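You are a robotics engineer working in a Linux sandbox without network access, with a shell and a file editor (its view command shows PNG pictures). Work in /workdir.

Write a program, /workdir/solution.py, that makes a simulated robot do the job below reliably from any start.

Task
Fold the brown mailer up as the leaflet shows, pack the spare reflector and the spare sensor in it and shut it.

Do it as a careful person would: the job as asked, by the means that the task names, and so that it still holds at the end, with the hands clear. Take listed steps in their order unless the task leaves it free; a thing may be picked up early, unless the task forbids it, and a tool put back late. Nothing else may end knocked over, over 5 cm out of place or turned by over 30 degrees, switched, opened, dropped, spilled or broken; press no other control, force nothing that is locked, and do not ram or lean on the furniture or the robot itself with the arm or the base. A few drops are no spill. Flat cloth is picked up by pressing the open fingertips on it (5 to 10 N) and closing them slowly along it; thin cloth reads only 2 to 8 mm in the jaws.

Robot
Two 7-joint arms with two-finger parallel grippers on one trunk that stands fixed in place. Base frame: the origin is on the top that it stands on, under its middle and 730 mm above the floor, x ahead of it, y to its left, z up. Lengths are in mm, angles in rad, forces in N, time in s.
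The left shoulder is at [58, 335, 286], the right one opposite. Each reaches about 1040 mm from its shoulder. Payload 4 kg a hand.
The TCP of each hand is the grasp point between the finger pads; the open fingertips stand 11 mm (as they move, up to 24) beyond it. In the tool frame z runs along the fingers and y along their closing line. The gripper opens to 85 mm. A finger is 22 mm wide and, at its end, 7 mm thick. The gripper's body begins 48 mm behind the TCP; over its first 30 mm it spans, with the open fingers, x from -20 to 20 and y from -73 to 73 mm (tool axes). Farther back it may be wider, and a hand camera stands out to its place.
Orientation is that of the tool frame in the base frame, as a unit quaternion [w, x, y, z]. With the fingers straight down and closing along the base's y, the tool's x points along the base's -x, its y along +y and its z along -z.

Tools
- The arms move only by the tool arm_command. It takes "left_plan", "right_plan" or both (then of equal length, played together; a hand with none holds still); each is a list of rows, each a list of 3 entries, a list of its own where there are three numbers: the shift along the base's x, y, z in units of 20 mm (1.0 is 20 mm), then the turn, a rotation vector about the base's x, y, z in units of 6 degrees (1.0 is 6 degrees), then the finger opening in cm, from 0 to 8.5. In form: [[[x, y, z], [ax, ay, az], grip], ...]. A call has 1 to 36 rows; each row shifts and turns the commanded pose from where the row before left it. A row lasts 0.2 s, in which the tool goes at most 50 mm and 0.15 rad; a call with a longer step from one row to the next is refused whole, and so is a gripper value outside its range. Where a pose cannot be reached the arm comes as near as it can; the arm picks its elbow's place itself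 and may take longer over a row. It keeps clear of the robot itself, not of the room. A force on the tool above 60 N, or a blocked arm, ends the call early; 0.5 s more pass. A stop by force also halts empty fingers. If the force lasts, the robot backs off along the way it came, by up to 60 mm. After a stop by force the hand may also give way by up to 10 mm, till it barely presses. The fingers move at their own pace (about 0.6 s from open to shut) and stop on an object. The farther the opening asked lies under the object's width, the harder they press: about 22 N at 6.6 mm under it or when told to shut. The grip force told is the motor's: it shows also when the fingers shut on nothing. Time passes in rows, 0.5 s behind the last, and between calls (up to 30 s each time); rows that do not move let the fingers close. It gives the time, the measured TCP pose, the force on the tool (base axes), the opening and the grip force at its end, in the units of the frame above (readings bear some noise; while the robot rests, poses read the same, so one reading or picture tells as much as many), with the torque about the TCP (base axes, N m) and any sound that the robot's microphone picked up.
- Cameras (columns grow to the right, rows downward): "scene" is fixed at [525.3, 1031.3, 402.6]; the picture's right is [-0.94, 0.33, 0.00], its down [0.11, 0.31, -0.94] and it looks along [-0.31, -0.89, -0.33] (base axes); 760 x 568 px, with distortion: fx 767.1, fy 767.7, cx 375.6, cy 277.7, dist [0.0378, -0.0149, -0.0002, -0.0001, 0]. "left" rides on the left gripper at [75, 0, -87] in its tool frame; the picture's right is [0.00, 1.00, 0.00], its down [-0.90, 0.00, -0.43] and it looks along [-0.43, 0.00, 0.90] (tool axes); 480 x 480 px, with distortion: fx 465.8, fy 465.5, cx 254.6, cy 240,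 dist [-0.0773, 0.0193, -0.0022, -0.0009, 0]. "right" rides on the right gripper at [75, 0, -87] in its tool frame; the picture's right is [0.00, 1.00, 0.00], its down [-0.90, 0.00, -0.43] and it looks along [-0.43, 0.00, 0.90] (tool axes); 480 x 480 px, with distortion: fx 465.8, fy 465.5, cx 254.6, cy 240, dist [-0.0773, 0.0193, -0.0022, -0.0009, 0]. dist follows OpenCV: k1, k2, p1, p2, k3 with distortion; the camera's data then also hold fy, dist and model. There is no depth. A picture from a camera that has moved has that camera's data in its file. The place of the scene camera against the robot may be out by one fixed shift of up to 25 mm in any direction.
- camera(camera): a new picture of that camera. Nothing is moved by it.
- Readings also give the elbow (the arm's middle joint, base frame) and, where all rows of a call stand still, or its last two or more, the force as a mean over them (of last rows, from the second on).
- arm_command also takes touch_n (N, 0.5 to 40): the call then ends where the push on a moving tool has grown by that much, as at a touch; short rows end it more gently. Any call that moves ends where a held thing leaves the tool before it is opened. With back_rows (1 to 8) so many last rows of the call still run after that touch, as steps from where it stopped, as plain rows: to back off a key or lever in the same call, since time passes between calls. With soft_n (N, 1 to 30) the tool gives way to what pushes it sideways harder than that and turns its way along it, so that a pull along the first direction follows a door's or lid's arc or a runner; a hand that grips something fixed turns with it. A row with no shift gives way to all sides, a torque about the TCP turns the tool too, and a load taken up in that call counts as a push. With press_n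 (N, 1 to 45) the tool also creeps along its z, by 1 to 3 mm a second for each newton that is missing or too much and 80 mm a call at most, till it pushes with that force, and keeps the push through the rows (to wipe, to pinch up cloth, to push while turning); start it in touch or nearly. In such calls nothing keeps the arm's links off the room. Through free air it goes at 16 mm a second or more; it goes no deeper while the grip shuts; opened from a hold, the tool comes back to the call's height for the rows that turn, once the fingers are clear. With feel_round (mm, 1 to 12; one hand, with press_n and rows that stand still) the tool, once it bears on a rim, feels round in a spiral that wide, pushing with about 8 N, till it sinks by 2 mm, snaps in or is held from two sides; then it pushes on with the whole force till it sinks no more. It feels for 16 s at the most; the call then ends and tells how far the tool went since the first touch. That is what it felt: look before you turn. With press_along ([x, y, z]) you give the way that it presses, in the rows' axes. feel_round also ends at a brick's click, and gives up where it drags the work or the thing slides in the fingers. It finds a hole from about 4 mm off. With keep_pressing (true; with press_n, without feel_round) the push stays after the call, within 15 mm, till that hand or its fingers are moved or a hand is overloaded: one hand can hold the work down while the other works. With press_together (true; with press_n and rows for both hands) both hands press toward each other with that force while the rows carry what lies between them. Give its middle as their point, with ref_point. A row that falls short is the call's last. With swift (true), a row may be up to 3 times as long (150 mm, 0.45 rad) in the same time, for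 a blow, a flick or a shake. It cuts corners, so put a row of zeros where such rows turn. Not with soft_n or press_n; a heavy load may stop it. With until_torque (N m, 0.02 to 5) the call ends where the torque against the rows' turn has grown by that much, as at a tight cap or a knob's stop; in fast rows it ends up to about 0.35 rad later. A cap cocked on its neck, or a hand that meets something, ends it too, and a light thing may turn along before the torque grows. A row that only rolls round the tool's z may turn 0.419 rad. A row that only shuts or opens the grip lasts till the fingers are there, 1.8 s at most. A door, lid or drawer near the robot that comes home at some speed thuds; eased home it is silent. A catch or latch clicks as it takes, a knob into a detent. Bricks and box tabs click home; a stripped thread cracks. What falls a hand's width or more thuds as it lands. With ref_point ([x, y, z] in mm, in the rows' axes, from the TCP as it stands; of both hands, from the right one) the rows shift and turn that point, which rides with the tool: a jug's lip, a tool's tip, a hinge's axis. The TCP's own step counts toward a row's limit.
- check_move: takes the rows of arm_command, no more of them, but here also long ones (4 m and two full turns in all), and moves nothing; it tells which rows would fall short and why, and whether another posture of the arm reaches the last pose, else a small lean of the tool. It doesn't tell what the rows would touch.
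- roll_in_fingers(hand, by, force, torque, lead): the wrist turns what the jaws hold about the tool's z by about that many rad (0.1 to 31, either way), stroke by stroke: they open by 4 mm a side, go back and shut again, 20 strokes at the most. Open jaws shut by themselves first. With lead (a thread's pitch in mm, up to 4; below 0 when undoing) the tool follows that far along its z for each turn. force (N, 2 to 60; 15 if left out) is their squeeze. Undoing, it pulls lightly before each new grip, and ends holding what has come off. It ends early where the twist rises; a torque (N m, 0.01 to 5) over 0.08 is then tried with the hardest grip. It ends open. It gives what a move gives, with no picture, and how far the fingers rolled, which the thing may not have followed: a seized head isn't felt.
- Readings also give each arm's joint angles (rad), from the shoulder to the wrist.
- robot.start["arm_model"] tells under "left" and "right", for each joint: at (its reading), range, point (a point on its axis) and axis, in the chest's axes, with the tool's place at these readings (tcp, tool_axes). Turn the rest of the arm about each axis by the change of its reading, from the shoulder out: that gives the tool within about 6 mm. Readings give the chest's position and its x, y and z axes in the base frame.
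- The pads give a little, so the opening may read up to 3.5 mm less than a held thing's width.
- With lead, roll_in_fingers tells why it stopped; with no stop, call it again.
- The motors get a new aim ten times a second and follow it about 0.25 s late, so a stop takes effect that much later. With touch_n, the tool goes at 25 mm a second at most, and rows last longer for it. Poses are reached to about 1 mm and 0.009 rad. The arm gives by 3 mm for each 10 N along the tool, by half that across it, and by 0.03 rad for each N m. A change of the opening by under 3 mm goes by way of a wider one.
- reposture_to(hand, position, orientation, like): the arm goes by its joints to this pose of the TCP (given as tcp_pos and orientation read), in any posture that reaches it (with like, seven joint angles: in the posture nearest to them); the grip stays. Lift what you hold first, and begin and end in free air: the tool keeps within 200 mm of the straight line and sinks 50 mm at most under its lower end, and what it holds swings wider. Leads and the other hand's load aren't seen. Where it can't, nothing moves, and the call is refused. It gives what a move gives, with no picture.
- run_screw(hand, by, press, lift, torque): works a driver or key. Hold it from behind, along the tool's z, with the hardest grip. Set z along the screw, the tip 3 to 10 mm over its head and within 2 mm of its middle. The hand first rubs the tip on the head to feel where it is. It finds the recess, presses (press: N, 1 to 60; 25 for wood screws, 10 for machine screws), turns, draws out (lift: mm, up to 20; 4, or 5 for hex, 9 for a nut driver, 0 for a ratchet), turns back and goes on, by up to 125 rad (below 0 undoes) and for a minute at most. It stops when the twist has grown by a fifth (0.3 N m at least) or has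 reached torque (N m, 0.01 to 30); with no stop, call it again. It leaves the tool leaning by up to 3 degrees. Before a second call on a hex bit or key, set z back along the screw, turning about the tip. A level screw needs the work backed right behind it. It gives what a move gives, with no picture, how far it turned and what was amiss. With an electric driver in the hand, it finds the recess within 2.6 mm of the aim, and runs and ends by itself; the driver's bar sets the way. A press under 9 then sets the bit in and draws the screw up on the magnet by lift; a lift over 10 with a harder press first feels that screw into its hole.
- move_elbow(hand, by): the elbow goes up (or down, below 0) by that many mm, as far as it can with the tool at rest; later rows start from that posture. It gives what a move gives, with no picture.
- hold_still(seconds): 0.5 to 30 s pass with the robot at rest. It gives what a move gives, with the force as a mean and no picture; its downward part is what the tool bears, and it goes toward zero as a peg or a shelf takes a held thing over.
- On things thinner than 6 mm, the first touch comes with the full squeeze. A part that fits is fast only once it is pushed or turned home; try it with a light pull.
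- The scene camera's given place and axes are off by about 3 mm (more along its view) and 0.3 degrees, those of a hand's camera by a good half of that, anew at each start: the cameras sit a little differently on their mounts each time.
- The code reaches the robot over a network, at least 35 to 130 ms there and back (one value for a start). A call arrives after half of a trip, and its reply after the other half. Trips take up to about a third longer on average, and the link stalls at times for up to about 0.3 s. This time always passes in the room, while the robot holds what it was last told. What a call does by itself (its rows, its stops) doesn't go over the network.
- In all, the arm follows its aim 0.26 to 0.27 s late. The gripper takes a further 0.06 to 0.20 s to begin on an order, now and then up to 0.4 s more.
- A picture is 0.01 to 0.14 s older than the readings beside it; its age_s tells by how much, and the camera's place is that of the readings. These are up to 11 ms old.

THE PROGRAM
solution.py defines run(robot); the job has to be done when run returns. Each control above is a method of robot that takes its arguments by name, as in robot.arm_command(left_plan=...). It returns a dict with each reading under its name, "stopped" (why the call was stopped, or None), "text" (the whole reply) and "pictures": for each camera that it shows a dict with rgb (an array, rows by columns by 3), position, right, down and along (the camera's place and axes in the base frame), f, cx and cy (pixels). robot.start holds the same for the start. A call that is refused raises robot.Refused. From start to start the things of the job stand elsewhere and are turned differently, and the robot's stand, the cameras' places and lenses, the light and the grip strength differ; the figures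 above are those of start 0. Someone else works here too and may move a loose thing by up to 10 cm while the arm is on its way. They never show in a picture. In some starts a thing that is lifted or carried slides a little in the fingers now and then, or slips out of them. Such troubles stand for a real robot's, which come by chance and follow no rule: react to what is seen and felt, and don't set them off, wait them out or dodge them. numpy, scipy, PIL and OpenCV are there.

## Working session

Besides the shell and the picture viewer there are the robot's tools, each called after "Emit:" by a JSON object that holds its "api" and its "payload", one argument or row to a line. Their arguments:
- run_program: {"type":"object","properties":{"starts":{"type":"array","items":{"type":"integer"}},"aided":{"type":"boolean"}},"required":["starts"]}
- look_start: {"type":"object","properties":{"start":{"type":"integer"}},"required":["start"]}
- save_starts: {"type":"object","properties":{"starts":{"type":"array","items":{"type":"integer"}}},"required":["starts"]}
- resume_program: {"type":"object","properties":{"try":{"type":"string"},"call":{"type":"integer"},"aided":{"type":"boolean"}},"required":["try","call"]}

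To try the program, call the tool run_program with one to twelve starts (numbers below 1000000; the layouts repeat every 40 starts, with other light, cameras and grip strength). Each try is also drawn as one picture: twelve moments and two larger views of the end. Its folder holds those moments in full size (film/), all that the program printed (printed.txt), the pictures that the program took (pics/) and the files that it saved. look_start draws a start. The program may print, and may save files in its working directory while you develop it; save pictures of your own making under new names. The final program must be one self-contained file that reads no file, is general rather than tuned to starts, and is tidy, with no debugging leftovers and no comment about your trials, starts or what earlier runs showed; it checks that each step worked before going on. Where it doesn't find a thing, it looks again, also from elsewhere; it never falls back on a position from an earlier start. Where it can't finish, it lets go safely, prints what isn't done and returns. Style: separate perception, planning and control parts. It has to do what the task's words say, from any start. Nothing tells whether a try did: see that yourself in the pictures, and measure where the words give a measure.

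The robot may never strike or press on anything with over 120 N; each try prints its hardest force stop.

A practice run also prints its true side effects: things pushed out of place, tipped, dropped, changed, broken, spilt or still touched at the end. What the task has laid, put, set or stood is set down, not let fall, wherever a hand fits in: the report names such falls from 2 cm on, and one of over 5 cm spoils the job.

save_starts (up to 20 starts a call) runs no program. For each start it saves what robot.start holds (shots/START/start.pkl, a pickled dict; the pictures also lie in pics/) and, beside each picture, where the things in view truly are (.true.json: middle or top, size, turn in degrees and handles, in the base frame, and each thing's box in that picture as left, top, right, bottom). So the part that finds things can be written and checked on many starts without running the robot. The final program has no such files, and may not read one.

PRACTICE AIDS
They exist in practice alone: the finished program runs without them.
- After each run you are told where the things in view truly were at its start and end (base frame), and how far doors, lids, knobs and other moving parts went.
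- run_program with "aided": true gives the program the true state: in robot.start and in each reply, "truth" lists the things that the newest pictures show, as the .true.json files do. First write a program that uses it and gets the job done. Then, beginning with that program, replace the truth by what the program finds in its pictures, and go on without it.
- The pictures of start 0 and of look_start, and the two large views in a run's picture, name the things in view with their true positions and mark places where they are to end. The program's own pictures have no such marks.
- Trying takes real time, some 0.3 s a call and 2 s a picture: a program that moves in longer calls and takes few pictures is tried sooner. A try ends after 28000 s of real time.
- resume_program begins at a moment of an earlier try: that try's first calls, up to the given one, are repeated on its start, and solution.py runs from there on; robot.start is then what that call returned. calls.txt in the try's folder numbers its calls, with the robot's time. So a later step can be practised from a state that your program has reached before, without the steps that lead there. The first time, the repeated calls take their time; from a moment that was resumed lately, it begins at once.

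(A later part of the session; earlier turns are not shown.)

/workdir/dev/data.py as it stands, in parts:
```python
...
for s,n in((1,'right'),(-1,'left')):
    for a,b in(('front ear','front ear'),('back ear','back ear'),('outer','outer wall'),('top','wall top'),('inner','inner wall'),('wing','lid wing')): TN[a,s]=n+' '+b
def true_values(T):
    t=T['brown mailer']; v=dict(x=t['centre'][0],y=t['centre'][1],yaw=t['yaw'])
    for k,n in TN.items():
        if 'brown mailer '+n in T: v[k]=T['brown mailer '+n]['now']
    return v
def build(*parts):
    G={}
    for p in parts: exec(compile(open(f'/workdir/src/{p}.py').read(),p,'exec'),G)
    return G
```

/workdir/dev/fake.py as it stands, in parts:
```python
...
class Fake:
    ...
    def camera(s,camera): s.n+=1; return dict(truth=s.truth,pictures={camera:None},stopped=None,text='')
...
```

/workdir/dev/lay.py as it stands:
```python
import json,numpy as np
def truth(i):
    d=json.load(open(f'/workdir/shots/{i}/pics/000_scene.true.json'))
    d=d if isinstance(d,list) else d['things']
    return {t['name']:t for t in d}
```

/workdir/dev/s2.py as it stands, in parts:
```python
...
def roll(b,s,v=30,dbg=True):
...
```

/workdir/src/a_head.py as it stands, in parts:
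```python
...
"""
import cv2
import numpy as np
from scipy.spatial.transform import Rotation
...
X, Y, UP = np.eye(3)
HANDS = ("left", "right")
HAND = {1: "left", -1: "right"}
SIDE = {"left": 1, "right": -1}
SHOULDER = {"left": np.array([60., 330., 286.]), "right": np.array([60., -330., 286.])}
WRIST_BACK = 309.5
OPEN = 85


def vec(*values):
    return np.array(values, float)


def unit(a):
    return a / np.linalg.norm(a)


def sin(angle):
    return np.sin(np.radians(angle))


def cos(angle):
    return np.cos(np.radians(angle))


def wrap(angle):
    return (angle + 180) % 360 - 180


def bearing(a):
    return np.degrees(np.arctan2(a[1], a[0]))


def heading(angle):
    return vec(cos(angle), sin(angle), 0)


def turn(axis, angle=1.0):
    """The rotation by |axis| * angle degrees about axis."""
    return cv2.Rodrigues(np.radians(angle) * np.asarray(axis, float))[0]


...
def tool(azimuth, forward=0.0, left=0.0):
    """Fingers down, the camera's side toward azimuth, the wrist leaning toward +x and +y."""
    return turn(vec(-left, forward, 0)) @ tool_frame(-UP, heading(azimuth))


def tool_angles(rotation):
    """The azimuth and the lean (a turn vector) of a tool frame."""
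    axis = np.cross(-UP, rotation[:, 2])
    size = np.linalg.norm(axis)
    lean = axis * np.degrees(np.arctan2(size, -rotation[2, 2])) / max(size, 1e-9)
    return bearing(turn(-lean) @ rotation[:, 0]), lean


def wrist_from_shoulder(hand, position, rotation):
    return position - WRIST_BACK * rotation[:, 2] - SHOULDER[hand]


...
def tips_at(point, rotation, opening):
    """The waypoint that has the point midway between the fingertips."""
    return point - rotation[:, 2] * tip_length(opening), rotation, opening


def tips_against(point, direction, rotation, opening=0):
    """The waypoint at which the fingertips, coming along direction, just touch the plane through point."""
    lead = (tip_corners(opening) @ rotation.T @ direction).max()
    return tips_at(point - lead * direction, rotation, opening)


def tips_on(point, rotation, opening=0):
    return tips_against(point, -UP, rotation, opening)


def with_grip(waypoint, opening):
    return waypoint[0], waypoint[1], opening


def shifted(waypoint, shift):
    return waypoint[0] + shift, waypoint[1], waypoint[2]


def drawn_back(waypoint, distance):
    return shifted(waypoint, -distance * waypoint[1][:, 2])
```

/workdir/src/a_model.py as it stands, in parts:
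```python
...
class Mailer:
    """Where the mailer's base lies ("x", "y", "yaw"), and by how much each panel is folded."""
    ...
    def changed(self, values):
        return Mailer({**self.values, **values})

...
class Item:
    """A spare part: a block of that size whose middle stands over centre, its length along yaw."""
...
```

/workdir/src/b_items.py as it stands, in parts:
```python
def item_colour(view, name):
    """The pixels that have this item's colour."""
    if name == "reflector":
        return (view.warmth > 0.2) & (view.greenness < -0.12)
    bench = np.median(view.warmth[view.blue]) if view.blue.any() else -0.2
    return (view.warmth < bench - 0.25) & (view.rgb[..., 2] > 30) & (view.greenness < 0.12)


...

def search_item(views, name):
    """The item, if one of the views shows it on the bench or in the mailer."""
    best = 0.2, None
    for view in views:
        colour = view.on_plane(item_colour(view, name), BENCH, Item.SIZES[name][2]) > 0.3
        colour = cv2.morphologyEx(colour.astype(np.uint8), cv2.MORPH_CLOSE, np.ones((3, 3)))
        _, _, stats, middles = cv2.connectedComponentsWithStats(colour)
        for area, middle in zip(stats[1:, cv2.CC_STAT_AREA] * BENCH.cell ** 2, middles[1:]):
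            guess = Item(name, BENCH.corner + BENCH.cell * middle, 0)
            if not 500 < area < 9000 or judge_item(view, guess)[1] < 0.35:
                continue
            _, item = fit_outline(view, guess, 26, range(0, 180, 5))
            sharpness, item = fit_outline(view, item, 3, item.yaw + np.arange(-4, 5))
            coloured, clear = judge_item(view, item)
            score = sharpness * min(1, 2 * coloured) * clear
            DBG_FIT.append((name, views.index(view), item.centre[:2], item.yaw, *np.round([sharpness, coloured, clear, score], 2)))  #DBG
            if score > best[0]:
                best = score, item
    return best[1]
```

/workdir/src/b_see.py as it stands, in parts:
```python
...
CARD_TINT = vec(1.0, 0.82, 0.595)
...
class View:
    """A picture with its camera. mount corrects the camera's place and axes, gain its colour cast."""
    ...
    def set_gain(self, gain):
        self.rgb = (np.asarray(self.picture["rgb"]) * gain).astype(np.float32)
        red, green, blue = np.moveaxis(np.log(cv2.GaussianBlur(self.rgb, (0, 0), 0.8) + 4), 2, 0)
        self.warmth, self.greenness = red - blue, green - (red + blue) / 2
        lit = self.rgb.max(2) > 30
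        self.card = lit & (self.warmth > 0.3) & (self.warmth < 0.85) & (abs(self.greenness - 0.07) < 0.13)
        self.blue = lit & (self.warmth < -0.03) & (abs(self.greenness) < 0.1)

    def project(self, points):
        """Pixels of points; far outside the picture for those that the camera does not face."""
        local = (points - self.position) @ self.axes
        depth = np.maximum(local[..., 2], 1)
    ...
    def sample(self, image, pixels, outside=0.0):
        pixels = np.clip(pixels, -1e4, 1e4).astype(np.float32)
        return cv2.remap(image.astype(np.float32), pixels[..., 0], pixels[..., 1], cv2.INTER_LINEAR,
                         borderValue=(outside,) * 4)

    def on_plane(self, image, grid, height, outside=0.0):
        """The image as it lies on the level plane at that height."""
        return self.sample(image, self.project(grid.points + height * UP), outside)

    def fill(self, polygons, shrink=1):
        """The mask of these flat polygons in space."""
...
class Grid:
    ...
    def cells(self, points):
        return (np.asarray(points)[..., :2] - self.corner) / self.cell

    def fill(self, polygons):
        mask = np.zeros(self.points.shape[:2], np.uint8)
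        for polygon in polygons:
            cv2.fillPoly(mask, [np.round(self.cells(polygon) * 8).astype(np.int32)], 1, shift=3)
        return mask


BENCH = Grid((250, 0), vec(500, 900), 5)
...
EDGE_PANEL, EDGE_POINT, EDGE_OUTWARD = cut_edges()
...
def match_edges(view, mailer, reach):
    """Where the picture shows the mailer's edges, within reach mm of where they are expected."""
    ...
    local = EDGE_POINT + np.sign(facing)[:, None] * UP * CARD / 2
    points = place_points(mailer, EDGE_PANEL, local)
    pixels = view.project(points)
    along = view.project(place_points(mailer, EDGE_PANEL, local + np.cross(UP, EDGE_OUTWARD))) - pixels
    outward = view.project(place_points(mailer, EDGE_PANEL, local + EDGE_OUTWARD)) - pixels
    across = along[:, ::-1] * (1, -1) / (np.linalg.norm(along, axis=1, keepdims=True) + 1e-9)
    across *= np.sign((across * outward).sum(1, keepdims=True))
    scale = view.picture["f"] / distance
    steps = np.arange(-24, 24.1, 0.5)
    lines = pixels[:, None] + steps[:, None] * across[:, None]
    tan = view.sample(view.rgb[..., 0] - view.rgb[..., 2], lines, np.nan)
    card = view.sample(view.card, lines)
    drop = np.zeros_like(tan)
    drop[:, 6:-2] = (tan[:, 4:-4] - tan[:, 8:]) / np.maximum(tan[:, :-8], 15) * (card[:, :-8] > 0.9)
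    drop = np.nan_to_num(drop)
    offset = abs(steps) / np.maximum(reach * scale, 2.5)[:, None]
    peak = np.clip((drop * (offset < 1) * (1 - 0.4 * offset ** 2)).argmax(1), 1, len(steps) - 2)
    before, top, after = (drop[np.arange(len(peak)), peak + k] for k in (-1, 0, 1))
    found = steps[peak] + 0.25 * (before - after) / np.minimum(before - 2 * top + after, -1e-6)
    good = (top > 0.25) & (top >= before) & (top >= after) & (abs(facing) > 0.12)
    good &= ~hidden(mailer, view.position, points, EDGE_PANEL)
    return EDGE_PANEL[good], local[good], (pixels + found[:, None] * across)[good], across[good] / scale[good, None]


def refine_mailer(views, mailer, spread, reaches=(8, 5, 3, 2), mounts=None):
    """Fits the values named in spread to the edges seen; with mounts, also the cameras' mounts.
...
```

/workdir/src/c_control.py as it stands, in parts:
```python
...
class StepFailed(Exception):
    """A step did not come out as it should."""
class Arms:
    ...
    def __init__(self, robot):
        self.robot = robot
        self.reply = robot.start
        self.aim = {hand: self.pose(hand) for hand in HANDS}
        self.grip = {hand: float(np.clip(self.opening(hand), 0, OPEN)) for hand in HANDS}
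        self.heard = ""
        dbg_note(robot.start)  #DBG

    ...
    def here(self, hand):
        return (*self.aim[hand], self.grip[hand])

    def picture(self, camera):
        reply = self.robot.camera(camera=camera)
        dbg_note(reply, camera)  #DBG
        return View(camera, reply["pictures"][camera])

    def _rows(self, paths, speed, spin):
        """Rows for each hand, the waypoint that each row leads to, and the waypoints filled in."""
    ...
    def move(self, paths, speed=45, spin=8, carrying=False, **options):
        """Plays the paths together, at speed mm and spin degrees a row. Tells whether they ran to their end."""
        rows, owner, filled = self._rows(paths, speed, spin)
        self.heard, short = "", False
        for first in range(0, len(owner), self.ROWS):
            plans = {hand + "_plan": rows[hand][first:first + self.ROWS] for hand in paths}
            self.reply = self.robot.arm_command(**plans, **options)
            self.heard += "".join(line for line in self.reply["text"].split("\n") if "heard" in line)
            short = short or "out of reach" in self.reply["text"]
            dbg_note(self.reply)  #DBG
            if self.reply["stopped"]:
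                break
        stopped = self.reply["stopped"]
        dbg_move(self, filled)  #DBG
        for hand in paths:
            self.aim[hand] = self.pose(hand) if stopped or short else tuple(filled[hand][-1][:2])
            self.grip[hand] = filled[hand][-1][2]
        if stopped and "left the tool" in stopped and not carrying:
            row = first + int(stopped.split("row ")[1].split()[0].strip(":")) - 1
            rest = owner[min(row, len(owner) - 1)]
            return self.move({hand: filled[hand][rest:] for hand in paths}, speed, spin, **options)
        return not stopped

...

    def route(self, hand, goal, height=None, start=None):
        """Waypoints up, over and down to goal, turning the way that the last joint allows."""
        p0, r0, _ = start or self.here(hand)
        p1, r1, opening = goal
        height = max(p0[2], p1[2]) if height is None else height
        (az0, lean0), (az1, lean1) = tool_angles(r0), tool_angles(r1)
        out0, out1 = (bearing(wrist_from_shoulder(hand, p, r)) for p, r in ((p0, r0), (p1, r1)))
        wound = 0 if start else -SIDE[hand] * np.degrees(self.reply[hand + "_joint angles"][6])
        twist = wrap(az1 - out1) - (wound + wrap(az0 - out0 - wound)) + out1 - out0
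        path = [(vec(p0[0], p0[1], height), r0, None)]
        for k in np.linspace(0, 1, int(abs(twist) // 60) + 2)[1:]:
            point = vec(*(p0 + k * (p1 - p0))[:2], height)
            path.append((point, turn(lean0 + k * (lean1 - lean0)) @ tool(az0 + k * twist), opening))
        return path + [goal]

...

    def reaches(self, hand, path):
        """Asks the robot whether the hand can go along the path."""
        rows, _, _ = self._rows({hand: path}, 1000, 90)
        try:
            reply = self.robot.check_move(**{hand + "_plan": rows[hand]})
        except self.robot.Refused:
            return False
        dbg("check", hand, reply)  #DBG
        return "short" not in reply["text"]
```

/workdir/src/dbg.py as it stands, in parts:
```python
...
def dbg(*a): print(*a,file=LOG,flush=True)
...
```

```bash
cd /workdir; python3 - <<'EOF'
s=open('src/b_see.py').read()
s=s.replace("""    return EDGE_PANEL[good], local[good], (pixels + found[:, None] * across)[good], across[good] / scale[good, None]
""","""    return EDGE_PANEL[good], local[good], (pixels + found[:, None] * across)[good], across[good] / scale[good, None]
""")
s=s.replace("    steps = np.arange(-24, 24.1, 0.5)\n","    longest = np.ceil(min(2 * reach, 18)) + 5\n    steps = np.arange(-longest, longest + 0.1, 0.5)\n")
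s=s.replace("""    tan = view.sample(view.rgb[..., 0] - view.rgb[..., 2], lines, np.nan)""","""    tan = view.sample(view.tan, lines, np.nan)""")
s=s.replace("""        self.blue = lit & (self.warmth < -0.03) & (abs(self.greenness) < 0.1)
""","""        self.blue = lit & (self.warmth < -0.03) & (abs(self.greenness) < 0.1)
        self.tan = self.rgb[..., 0] - self.rgb[..., 2]
        self.evidence = cv2.resize(1.1 * self.card - 0.9 * self.blue - 0.1, None, fx=1 / 3, fy=1 / 3,
                                   interpolation=cv2.INTER_AREA)
""")
s+='''
def agreement(views, mailer, edges):
    """How well the mailer's silhouette, and if asked its edges, fit the views."""
    outlines, score = mailer.outlines().values(), 0.0
    for view in views:
        pixel = 3 * np.linalg.norm(view.position - mailer.origin) / view.picture["f"]
        score += view.evidence[view.fill(outlines, 3) > 0].sum() * pixel ** 2 / 60
        if edges:
            score += len(match_edges(view, mailer, 2)[0])
    return score


def mismatch(views, mailer):
    """The share of the mailer's silhouette that shows bare bench, or that card beside it would add."""
    wrong = total = 0
    for view in views:
        shape = view.fill(mailer.outlines().values())
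        core, rim, near = (cv2.erode(shape, np.ones((5, 5))), cv2.dilate(shape, np.ones((5, 5))),
                           cv2.dilate(shape, np.ones((41, 41))))
        wrong += view.blue[core > 0].sum() + view.card[near > rim].sum()
        total += view.card[shape > 0].sum()
    return (wrong + 1) / (total + 1)


def track_mailer(views, mailer, doubts, shift=0):
    """The mailer as the views show it. doubts names the folds that may lie anywhere in a range, as
    (lowest, likeliest, highest); shift is how far it may have slid beyond a few mm."""
    def scan(name, candidates, edges, likeliest):
        scores = [agreement(views, mailer.changed({name: value}), edges) - abs(value - likeliest) / 60
                  for value in candidates]
        return mailer.changed({name: candidates[np.argmax(scores)]})

    mailer = mailer.changed({name: likeliest for name, (_, likeliest, _) in doubts.items()})
    for reach in (shift, shift / 2, shift / 4, shift / 8) if shift else ():
        for name, size in (("x", 1), ("y", 1), ("yaw", 0.4)):
            mailer = scan(name, mailer[name] + size * np.linspace(-reach, reach, 21), False, mailer[name])
    for edges in (False, True):
        for name, (lowest, likeliest, highest) in doubts.items():
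            mailer = scan(name, np.append(np.arange(lowest, highest + 1, 3), likeliest), edges, likeliest)
        spread = {name: 5 if name in doubts else 2.5 for name in list(PANELS)[1:] if mailer[name] > 3 or name in doubts}
        mailer, _ = refine_mailer(views, mailer, {"x": 6, "y": 6, "yaw": 2, **spread},
                                  (4, 3, 2) if edges else (10, 6, 4))
    return mailer


def card_gain(views, mailer):
    """The channel gains that give the card in these views its known tint."""
    pixels = np.concatenate([view.rgb[(view.fill(mailer.outlines().values()) > 0) & view.card] for view in views])
    pixels = pixels[pixels[:, 0] <= max(245, np.percentile(pixels[:, 0], 10))] if len(pixels) else pixels
    if len(pixels) < 2000:
        return np.ones(3)
    gain = CARD_TINT / np.median(pixels, 0)
    return gain / gain.mean()


def bench_map(views, mailer):
    """The cells that show as the mailer's bench with nothing standing on it."""
    blank = BENCH.fill(mailer.outlines().values())
    seen = (sum(view.on_plane(view.blue, BENCH, 0) for view in views) > 0.5) | (blank > 0)
    seen = cv2.morphologyEx(seen.astype(np.uint8), cv2.MORPH_CLOSE, np.ones((3, 3)))
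    _, parts = cv2.connectedComponents(cv2.morphologyEx(seen, cv2.MORPH_OPEN, np.ones((5, 5))))
    return parts == np.bincount(parts[blank > 0]).argmax()

'''
open('src/b_see.py','w').write(s)

s=open('src/b_items.py').read()
s=s.replace('''def search_item(views, name):
    """The item, if one of the views shows it on the bench or in the mailer."""
    best = 0.2, None
''','''def search_item(views, name, bench):
    """The item, if one of the views shows it on the bench or in the mailer, and how surely."""
    near_bench = cv2.dilate(bench.astype(np.uint8), np.ones((17, 17))) > 0
    best = None, 0.27
''')
s=s.replace("colour = view.on_plane(item_colour(view, name), BENCH, Item.SIZES[name][2]) > 0.3","colour = near_bench & (view.on_plane(item_colour(view, name), BENCH, Item.SIZES[name][2]) > 0.3)")
s=s.replace("""            score = sharpness * min(1, 2 * coloured) * clear
""","""            score = sharpness * min(1, 0.3 + 2 * coloured) * clear * unit(view.position - item.centre)[2] ** 0.5
""")
s=s.replace("""            if score > best[0]:
                best = score, item
    return best[1]
""","""            if score > best[1]:
                best = item, score
    return best


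class Eyes:
    \"\"\"The hand cameras, with what the blank has taught of their mounts and colour casts.\"\"\"

    def __init__(self, arms):
        self.arms = arms
        self.mounts = {hand: np.zeros(6) for hand in HANDS}
        self.gains = {hand: np.ones(3) for hand in HANDS}

    def view(self, hand):
        return View(hand, self.arms.picture(hand), self.mounts[hand], self.gains[hand])

    def calibrate(self, views, mailer):
        \"\"\"Learns from views of the flat blank from several sides, and returns the blank's exact place.\"\"\"
        for hand in HANDS:
            own = [view for view in views if view.camera == hand]
            self.gains[hand] = self.gains[hand] * card_gain(own, mailer)
            for view in own:
                view.set_gain(self.gains[hand])
        spread = {"x": 10, "y": 10, "yaw": 3}
        mailer, _ = refine_mailer(views, mailer, spread, (15, 8, 5))
        return refine_mailer(views, mailer, spread, (6, 4, 3, 2), self.mounts)[0]
""")
open('src/b_items.py','w').write(s)

s=open('src/c_control.py').read()
s=s.replace('return View(camera, reply["pictures"][camera])','return reply["pictures"][camera]')
s=s.replace('        dbg("check", hand, reply)  #DBG\n','        dbg("check", *paths, reply["text"][:200])  #DBG\n')
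s=s.replace('''    def reaches(self, hand, path):
        """Asks the robot whether the hand can go along the path."""
        rows, _, _ = self._rows({hand: path}, 1000, 90)
        try:
            reply = self.robot.check_move(**{hand + "_plan": rows[hand]})
''','''    def reaches(self, paths):
        """Asks the robot whether the hands can go along these paths together."""
        rows, _, _ = self._rows(paths, 1000, 90)
        try:
            reply = self.robot.check_move(**{hand + "_plan": rows[hand] for hand in paths})
''')
a=s.index('    def route('); b=s.index('    def reaches(')
s=s[:a]+'''    def route(self, hand, goal, height=None):
        wound = -SIDE[hand] * np.degrees(self.reply[hand + "_joint angles"][6])
        return free_route(hand, self.here(hand), goal, height, wound)

    def routes(self, goals, height=None):
        """Routes of equal length for these hands, so that they come down together."""
        paths = {hand: self.route(hand, goal, height) for hand, goal in goals.items()}
        length = max(map(len, paths.values()))
        for path in paths.values():
            path[-1:-1] = [path[-2]] * (length - len(path))
        return paths

    def travel(self, goals, height=None, **options):
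        """Goes through free air to a waypoint for each hand, and comes to rest there."""
        paths = {hand: path + path[-1:] * 3 for hand, path in self.routes(goals, height).items()}
        if not self.move(paths, spin=8.4, **options):
            raise StepFailed("a hand was stopped on its way: " + self.reply["stopped"])
        for hand, goal in goals.items():
            self.aim[hand] = self.pose(hand)
            if np.linalg.norm(self.aim[hand][0] - goal[0]) > 25:
                raise StepFailed(f"the {hand} hand could not reach its place")

'''+s[b:]
s=s.replace('''        self.heard, short = "", False
''','''        short = False
''')
s=s.replace('''            self.heard += "".join(line for line in self.reply["text"].split("\\n") if "heard" in line)
''','''            self.clicks += sum(line.count("click") for line in self.reply["text"].split("\\n") if "heard" in line)
''')
s=s.replace('        self.heard = ""\n','        self.clicks = 0\n')
open('src/c_control.py','w').write(s)
EOF
cat > src/c_plan.py <<'EOF'

# ------------------------------------------------------------------------------------------
# Planning
# ------------------------------------------------------------------------------------------

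WORK_PLACE = {"x": 280.0, "y": 0.0, "yaw": 90.0}
SLIDE = 100


def free_route(hand, start, goal, height=None, wound=0.0):
    """Waypoints up, over and down to goal. They turn the way that the last joint, wound as far as given,
    allows, and keep the wrist away from the shoulder."""
    (p0, r0, _), (p1, r1, opening) = start, goal
    height = max(p0[2], p1[2]) if height is None else height
    (az0, lean0), (az1, lean1) = tool_angles(r0), tool_angles(r1)
    out0, out1 = (bearing(wrist_from_shoulder(hand, p, r)) for p, r in ((p0, r0), (p1, r1)))
    twist = wrap(az1 - out1) - (wound + wrap(az0 - out0 - wound)) + out1 - out0
    path = [(vec(p0[0], p0[1], height), r0, start[2])]
    for k in np.linspace(0, 1, int(max(abs(twist) / 33, np.linalg.norm((p1 - p0)[:2]) / 130)) + 2)[1:]:
        point, rotation = vec(*(p0 + k * (p1 - p0))[:2], height), turn(lean0 + k * (lean1 - lean0)) @ tool(az0 + k * twist)
        wrist = wrist_from_shoulder(hand, point, rotation)
        lack = np.sqrt(max(NEAREST ** 2 - wrist[2] ** 2, 0)) - np.linalg.norm(wrist[:2])
        path.append((point + (k < 1) * max(lack, 0) * heading(bearing(wrist)), rotation, opening))
    return path + [goal]


def within_reach(hand, waypoint):
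    wrist = wrist_from_shoulder(hand, *waypoint[:2])
    twist = wrap(tool_angles(waypoint[1])[0] - bearing(wrist))
    return NEAREST - 1 <= np.linalg.norm(wrist) <= FARTHEST and abs(twist) <= 150 and abs(bearing(wrist)) < 125


def hand_balls(waypoint):
    """Balls (x, y, z, radius) that cover the fingers, the gripper, its camera and the wrist."""
    position, rotation, opening = waypoint
    balls = [(0, k * y, z, radius) for k in (1, -1) for y, z, radius in
             ((opening / 2 + 4, 8, 11), (opening / 2 + 8, -16, 13), (opening / 2 + 18, -42, 15), (58, -75, 15))]
    balls += [(0, 0, -z, 44) for z in range(110, 340, 45)]
    balls += [(82, 0, -97, 22), (58, 28, -152, 28), (58, -28, -152, 28), (-40, 0, -100, 20)]
    balls = np.array(balls, float)
    balls[:, :3] = balls[:, :3] @ rotation.T + position
    return balls


def gap(balls, others):
    distances = np.linalg.norm(balls[:, None, :3] - others[:, :3], axis=2)
    return (distances - balls[:, None, 3] - others[:, 3]).min()


def robot_balls():
    """Balls that cover the two arms' columns and the mast between them."""
    balls = [(x, y, z, 48 if z < 220 else 68) for x, y, _ in SHOULDER.values() for z in range(10, 320, 30)]
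    balls += [(0, 0, 20, 52), (25, 0, 70, 40)] + [(-0.125 * z, 0, z, 32) for z in range(70, 700, 35)]
    return np.array(balls, float)


def obstacle_balls(mailer, items=()):
    """Balls on the robot's fixed parts, on what stands up of the mailer, and on these items."""
    points = [outline.mean(0) + k * (point - outline.mean(0)) for outline in mailer.outlines().values()
              for a, b in zip(outline, np.roll(outline, -1, 0))
              for point in np.linspace(a, b, int(np.linalg.norm(b - a) // 25) + 2) for k in (1, 0.6, 0.2)]
    balls = [(*point, 3) for point in points if point[2] > 8]
    balls += [(*(item.centre + 10 * UP + k * item.length * heading(item.yaw)), item.width / 2)
              for item in items for k in (-0.3, 0, 0.3)]
    return np.vstack([robot_balls(), *balls])


class Crease:
    """A point on a crease whose panel lies along flat and folds toward rise; paths for shut fingers on it."""

    def __init__(self, point, flat, rise=UP):
        self.point, self.flat, self.rise = point, flat, rise

    def along(self, angle):
        return self.flat * cos(angle) + self.rise * sin(angle)

    def at(self, angle, radius):
        return self.point + radius * self.along(angle)

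    def push(self, rotation, angle, radius):
        """The fingertips on the panel's outer face."""
        inward = self.along(angle + 90)
        return tips_against(self.at(angle, radius) - inward * CARD / 2, inward, rotation)

    def sweep(self, rotation, angles, radius):
        return [self.push(rotation, angle, radius) for angle in angles]

    def beside(self, rotation, distance, height):
        """The fingertips that far from the crease and that high above the bench."""
        return tips_on(vec(*(self.point + distance * self.flat)[:2], height), rotation)

    def prop(self, rotation, angle, length, bite=0, under=20):
        """The fingers' side against the free edge of the rising panel."""
        return self.beside(rotation, length * cos(angle) + CARD / 2 * sin(angle) + 13 - bite,
                           max(1.5, CARD / 2 + length * sin(angle) - under))


def front_crease(mailer, u):
    return Crease(mailer.point(u, -66.5, CARD / 2), -mailer.v)


def front_pinch(mailer, u, azimuth):
    """The way in to the raised front wall, ending with the wall pinched."""
    crease, rotation = front_crease(mailer, u), mailer.tool(azimuth, 20)
    path = [tips_at(crease.at(angle, 38), rotation, opening) for angle, opening in ((48, 60), (58, 40), (66, 20), (70, 0))]
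    return [drawn_back(path[0], 35)] + path


def carried(waypoint, mailer, goal):
    """The waypoint of a hand that holds the mailer, once the mailer has come to goal."""
    rotation = goal.frame @ mailer.frame.T
    return goal.origin + rotation @ (waypoint[0] - mailer.origin), rotation @ waypoint[1], waypoint[2]


def plan_handles(mailer, goal):
    """Ways to raise the front wall and carry the blank to goal by it, the best first. Each gives the lifting
    hand's side, its place along the wall, its azimuth and its lean, and the place and frame of the pinning hand."""
    fixed, options = robot_balls(), []
    for side, u, azimuth, lean in product((1, -1), (40, -40, 70, -70), (-90, 90), (0, 10, 20)):
        crease, rotation = front_crease(mailer, side * u), mailer.tool(side * azimuth, lean)
        pinch = front_pinch(mailer, side * u, side * azimuth)[-1]
        poses = [crease.prop(rotation, 0, 75), crease.prop(rotation, 80, 63), pinch]
        if not all(within_reach(HAND[side], pose) for pose in poses + [carried(pinch, mailer, goal)]):
            continue
        lifter = np.vstack([hand_balls(pose) for pose in poses])
        if gap(lifter, fixed) < 12:
            continue
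        for pin_u, pin_v, pin_azimuth, pin_lean in product((-40, 0, -80, 40), (35, 10), (180, -90, 0), (0, 12)):
            place, frame = (side * (u + pin_u), pin_v, CARD), (side * pin_azimuth, pin_lean)
            pin = tips_on(mailer.point(*place), mailer.tool(*frame), OPEN)
            if abs(place[0]) > 110 or not within_reach(HAND[-side], pin):
                continue
            room = min(gap(hand_balls(pin), fixed), gap(hand_balls(pin), lifter))
            if room > 10:
                cost = (lean + pin_lean + abs(u - 40) / 8 + abs(pin_u + 40) / 10 + (azimuth > 0) * 5
                        + (pin_azimuth != 180) * 6 + max(0, 30 - room) - side)
                options.append((cost, side, side * u, side * azimuth, lean, place, frame))
    return [option[1:] for option in sorted(options, key=lambda option: option[0])]


def between(mailer, goal, share):
    values = {name: mailer[name] + share * (goal[name] - mailer[name]) for name in ("x", "y")}
    return mailer.changed({**values, "yaw": mailer["yaw"] + share * wrap(goal["yaw"] - mailer["yaw"])})


def work_area(stations):
    """How far each cell lies from all that the flat blank sweeps on its way through the stations and from
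    where the fingers work round it at the last."""
    flat = [Mailer({name: station[name] for name in WORK_PLACE}) for station in stations]
    flat.append(flat[-1].changed({"x": flat[-1]["x"] + SLIDE}))
    swept = [outline for a, b in zip(flat, flat[1:]) for share in np.linspace(0, 1, 12)
             for outline in between(a, b, share).outlines().values()]
    swept.append([flat[-2].point(u, v, 0) for u, v in ((268, -20), (268, 45), (195, 120), (-195, 120), (-268, 45), (-268, -20))])
    return cv2.distanceTransform(1 - BENCH.fill(swept), cv2.DIST_L2, 5) * BENCH.cell


def room_for(item, distances):
    """The least of the distances under the item."""
    under = BENCH.fill([item.outline()]) > 0
    return distances[under].min() if under.any() else 0.0


class Grasp:
    """A hand's hold on an item: across its width, the wrist leaning along its length toward the camera."""

    def __init__(self, hand, item, azimuth, lean, skew=0, offset=0):
        self.hand, self.item, self.azimuth, self.lean, self.skew, self.offset = hand, item, azimuth, lean, skew, offset

    def pose(self, centre, azimuth, opening):
        """The waypoint for the item standing at centre with its length along azimuth."""
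        rotation = turn(UP, azimuth) @ tool(0, self.lean)
        point = centre + self.offset * heading(azimuth) + 3 * UP + 6 * rotation[:, 2] * (1, 1, 0)
        return with_grip(tips_on(point, rotation, self.item.width), opening)

    def pick(self):
        return self.pose(self.item.centre, self.azimuth + self.skew, self.item.width + 26)

    def hover(self):
        return drawn_back(self.pick(), 70)

    def put(self, centre, azimuth):
        return self.pose(centre, azimuth, self.item.width - 8)


def plan_grasps(item, obstacles, bench, leans):
    """Holds on the item that the hands can take, the best first."""
    options = []
    for hand, half_turn, skew, offset, lean in product(HANDS, (0, 180), (0, 12, -12, 22, -22), (0, 15), leans):
        grasp = Grasp(hand, item, item.yaw + half_turn, lean, skew, offset)
        pick = grasp.pick()
        if not all(within_reach(hand, pose) for pose in (pick, grasp.hover(), shifted(pick, 35 * UP))):
            continue
        balls = hand_balls(pick)
        columns, rows = np.clip(BENCH.cells(balls).astype(int), 0, np.array(bench.shape[::-1]) - 1).T
        across = max(0, -SIDE[hand] * item.centre[1])
        cost = abs(lean) * (2 if lean < 0 else 1) + 2.5 * abs(skew) + offset + across / 4 + 2 * (~bench[rows, columns]).sum()
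        options.append((cost, grasp, balls))
    judged = []
    for cost, grasp, balls in options:
        room = gap(balls, obstacles)
        if room > 5:
            judged.append((cost + 2 * max(0, 25 - room), grasp))
    return [grasp for _, grasp in sorted(judged, key=lambda option: option[0])]


def plan_spots(item, free, work):
    """Places beside the work place where the item can wait, its length pointing ahead; the best first."""
    side = 1 if item.centre[1] > work["y"] else -1
    wanted = vec(265, work["y"] + side * 320, 0)
    spots = [Item(item.name, (x, work["y"] + k * y), 0) for k in (side, -side)
             for x in range(190, 420, 15) for y in range(230, 560, 15)]
    spots = [spot for spot in spots if room_for(spot, free) > 18]
    return sorted(spots, key=lambda spot: np.linalg.norm(spot.centre - wanted))


def way_to_spot(grasp, spot, height=35):
    """The way of the lifted item from where it lies to just above the spot."""
    start = shifted(with_grip(grasp.pick(), grasp.item.width - 8), height * UP)
    return free_route(grasp.hand, start, shifted(grasp.put(spot.centre, spot.yaw), 14 * UP))


def slot_in(mailer, item, side):
    return mailer.point(side * (60 - 0.55 * item.width), 5, CARD)


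def way_to_slot(grasp, mailer, side):
    """The way of the lifted item: low to the mailer's side, then over the side wall to just above its slot."""
    azimuth, near = mailer["yaw"] - 90, np.sign((grasp.item.centre - mailer.origin) @ mailer.u)
    gate = Item(grasp.item.name, mailer.point(near * 215, -12, 0), azimuth)
    low, slot = way_to_spot(grasp, gate)[:-1], grasp.put(slot_in(mailer, grasp.item, side), azimuth)
    over = shifted(slot, 84 * UP)
    high = (vec(*low[-1][0][:2], over[0][2]), *over[1:])
    return low + [high, shifted(over, -8 * mailer.v), over, shifted(slot, 14 * UP)]


def way_is_free(hand, way, obstacles):
    return all(within_reach(hand, pose) and gap(hand_balls(pose), obstacles) > 5 for pose in way)

EOF
python3 - <<'EOF'
s=open('/workdir/src/a_head.py').read()
s=s.replace("import cv2\n","from itertools import product\n\nimport cv2\n").replace("WRIST_BACK = 309.5\n","WRIST_BACK = 309.5\nNEAREST, FARTHEST = 264, 715\n")
open('/workdir/src/a_head.py','w').write(s)
EOF
cat > dev/t_plan.py <<'EOF'
import sys,time; sys.path.insert(0,'dev')
from data import *
from lay import truth
G=build('a_head','a_model','dbg','b_see','b_items','c_plan'); globals().update(G)
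W=Mailer(WORK_PLACE); bench=np.ones(BENCH.points.shape[:2],bool); bench[BENCH.points[...,0]>350]=0;  bench[BENCH.points[...,0]<-60]=0
BOX=W.changed({'front':90,'back':84,**{(n,s):a for s in(1,-1) for n,a in(('front ear',90),('back ear',90),('outer',90),('top',85),('inner',95))}})
for i in [int(a) for a in sys.argv[1:]] or range(40):
    if i in(3,9): continue
    T=truth(i); m=Mailer(true_values(T)); t=time.time(); H=plan_handles(m,W); o=f"{i} {len(H)} {H[0] if H else None}"
    D=work_area([m,W]); free=np.minimum(D,cv2.distanceTransform(bench.astype(np.uint8),cv2.DIST_L2,5)*5)
    for n in Item.SIZES:
        if 'spare '+n not in T: continue
        t_=T['spare '+n]; it=Item(n,vec(*t_['centre'])-(6.5*heading(t_['yaw']) if n=='sensor' else 0),t_['yaw'])
        res='NONE'
        if room_for(it,D)>10 and abs(it.centre[1])>255:
            ob=obstacle_balls(BOX)
            for g in plan_grasps(it,ob,bench,range(10,37,4)):
                if g.skew==0 and g.offset==0 and way_is_free(g.hand,way_to_slot(g,BOX,SIDE[g.hand])[:-1],ob): res=f'direct {g.hand[0]} {g.azimuth:.0f} {g.lean}'; break
        if res=='NONE':
            ob=obstacle_balls(m); S=plan_spots(it,free,W)
            for g in plan_grasps(it,ob,bench,range(-18,55,6))[:60]:
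                sp=next((s for s in S[:40] if way_is_free(g.hand,way_to_spot(g,s),ob)),None)
                if sp: res=f'park {g.hand[0]} az{g.azimuth:.0f} l{g.lean} s{g.skew} o{g.offset} {sp.centre[:2]}'; break
        o+=f" | {n[:3]} {res}"
    print(o.replace(', ',','))
EOF
time python3 dev/t_plan.py
```

```text
0 266 (1,40,-90,0,(-40,35,3.0),(180,0)) | ref direct l 64 10 | sen park l az-32 l0 s0 o0 [ 265. -320.]
1 258 (-1,-40,90,0,(40,35,3.0),(-180,0)) | ref park l az-154 l30 s12 o0 [265. 320.] | sen direct r -43 10
2 410 (-1,-40,90,0,(40,35,3.0),(-180,0)) | ref park l az-41 l24 s0 o0 [265. 320.] | sen direct r 23 10
4 197 (1,40,-90,0,(-40,35,3.0),(180,0)) | ref direct l 358 22 | sen park r az35 l24 s0 o0 [ 265. -320.]
5 418 (-1,-40,90,0,(40,35,3.0),(-180,0)) | ref park l az114 l6 s0 o0 [295. 320.] | sen direct r 31 10
6 266 (1,40,-90,0,(-40,35,3.0),(180,0)) | ref direct l 85 18 | sen park r az107 l36 s0 o0 [ 265. -320.]
7 388 (1,40,-90,0,(-40,35,3.0),(180,0)) | ref direct l -16 30 | sen park r az54 l24 s0 o0 [ 265. -320.]
8 422 (1,40,-90,0,(-40,35,3.0),(180,0)) | ref park l az6 l6 s0 o0 [295. 320.] | sen direct l 39 30
10 374 (-1,-40,90,0,(40,35,3.0),(-180,0)) | ref park l az328 l24 s0 o0 [265. 320.] | sen direct r 348 22
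11 388 (1,40,-90,0,(-40,35,3.0),(180,0)) | ref direct l 46 10 | sen direct r 277 26
12 392 (-1,-40,90,0,(40,35,3.0),(-180,0)) | ref park l az5 l24 s0 o0 [265. 320.] | sen direct r -33 10
13 224 (-1,-40,90,0,(40,35,3.0),(-180,0)) | ref park l az-58 l24 s0 o0 [265. 320.] | sen direct r 349 10
14 504 (1,40,-90,0,(-40,35,3.0),(180,0)) | ref direct l 82 34 | sen direct l 326 14
15 590 (1,40,-90,0,(-40,35,3.0),(180,0)) | ref direct l 70 26 | sen park r az0 l30 s0 o0 [ 265. -320.]
16 376 (-1,-40,90,0,(40,35,3.0),(-180,0)) | ref park l az-46 l24 s0 o0 [265. 320.] | sen direct r 9 10
17 269 (1,40,-90,0,(-40,35,3.0),(180,0)) | ref direct l 54 10 | sen park r az36 l24 s0 o0 [ 265. -320.]
18 256 (-1,-40,90,0,(40,35,3.0),(-180,0)) | ref park l az250 l36 s0 o0 [265. 320.]
19 383 (-1,-40,90,0,(40,35,3.0),(-180,0)) | ref park l az-73 l30 s0 o0 [265. 320.] | sen direct r 55 10
20 364 (-1,-40,90,0,(40,35,3.0),(-180,0)) | ref park l az-63 l6 s0 o0 [295. 320.] | sen direct r -68 10
21 398 (1,40,-90,0,(-40,35,3.0),(180,0)) | ref park l az15 l6 s0 o0 [295. 320.] | sen direct r -14 14
22 192 (-1,-40,90,0,(40,35,3.0),(-180,0)) | ref park l az39 l18 s0 o0 [265. 320.] | sen direct r 246 10
23 229 (1,40,-90,0,(-40,35,3.0),(180,0)) | ref direct l 45 26 | sen park r az2 l42 s22 o15 [ 265. -320.]
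24 332 (-1,-40,90,0,(40,35,3.0),(-180,0)) | ref park l az360 l6 s0 o0 [295. 320.] | sen direct r 289 10
25 443 (1,40,-90,0,(-40,35,3.0),(180,0)) | ref park l az252 l36 s0 o0 [265. 320.] | sen direct l 72 10
26 364 (-1,-40,90,0,(40,35,3.0),(-180,0)) | ref park l az-45 l24 s0 o0 [265. 320.] | sen direct r 165 10
27 309 (-1,-40,90,0,(40,35,3.0),(-180,0)) | ref park l az294 l6 s0 o0 [295. 320.] | sen direct r -118 14
28 463 (1,40,-90,0,(-40,35,3.0),(180,0)) | ref direct l 342 22 | sen direct r 331 14
29 278 (-1,-40,90,0,(40,35,3.0),(-180,0)) | ref park l az2 l12 s0 o0 [265. 320.] | sen park r az97 l36 s0 o0 [ 265. -320.]
30 479 (1,40,-90,0,(-40,35,3.0),(180,0)) | ref park l az-40 l12 s0 o0 [265. 320.] | sen direct l 53 18
31 450 (1,40,-90,0,(-40,35,3.0),(180,0)) | ref direct r 303 10 | sen direct r 25 30
32 265 (-1,-40,90,0,(40,35,3.0),(-180,0)) | ref park l az257 l24 s0 o0 [265. 320.] | sen direct r 240 34
33 269 (1,40,-90,0,(-40,35,3.0),(180,0)) | ref direct l 289 26 | sen direct r 6 22
34 319 (1,40,-90,0,(0,35,3.0),(180,0)) | ref park r az63 l0 s0 o0 [280. 320.] | sen direct r 50 34
35 504 (1,40,-90,0,(-40,35,3.0),(180,0)) | ref park l az-20 l24 s0 o0 [265. 320.] | sen direct r -124 10
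36 266 (-1,-40,90,0,(40,35,3.0),(-180,0)) | ref park l az274 l12 s0 o0 [265. 320.] | sen direct r 58 10
37 413 (-1,-40,90,0,(40,35,3.0),(-180,0)) | ref park l az49 l18 s0 o0 [265. 320.] | sen direct r 346 18
38 182 (1,40,-90,0,(80,35,3.0),(180,0)) | ref direct l 339 26 | sen direct r 291 14
39 194 (-1,-40,90,0,(40,35,3.0),(-180,0)) | ref direct l 54 26 | sen direct r 69 34
real	0m42.278s
user	0m41.910s
sys	0m0.153s
```

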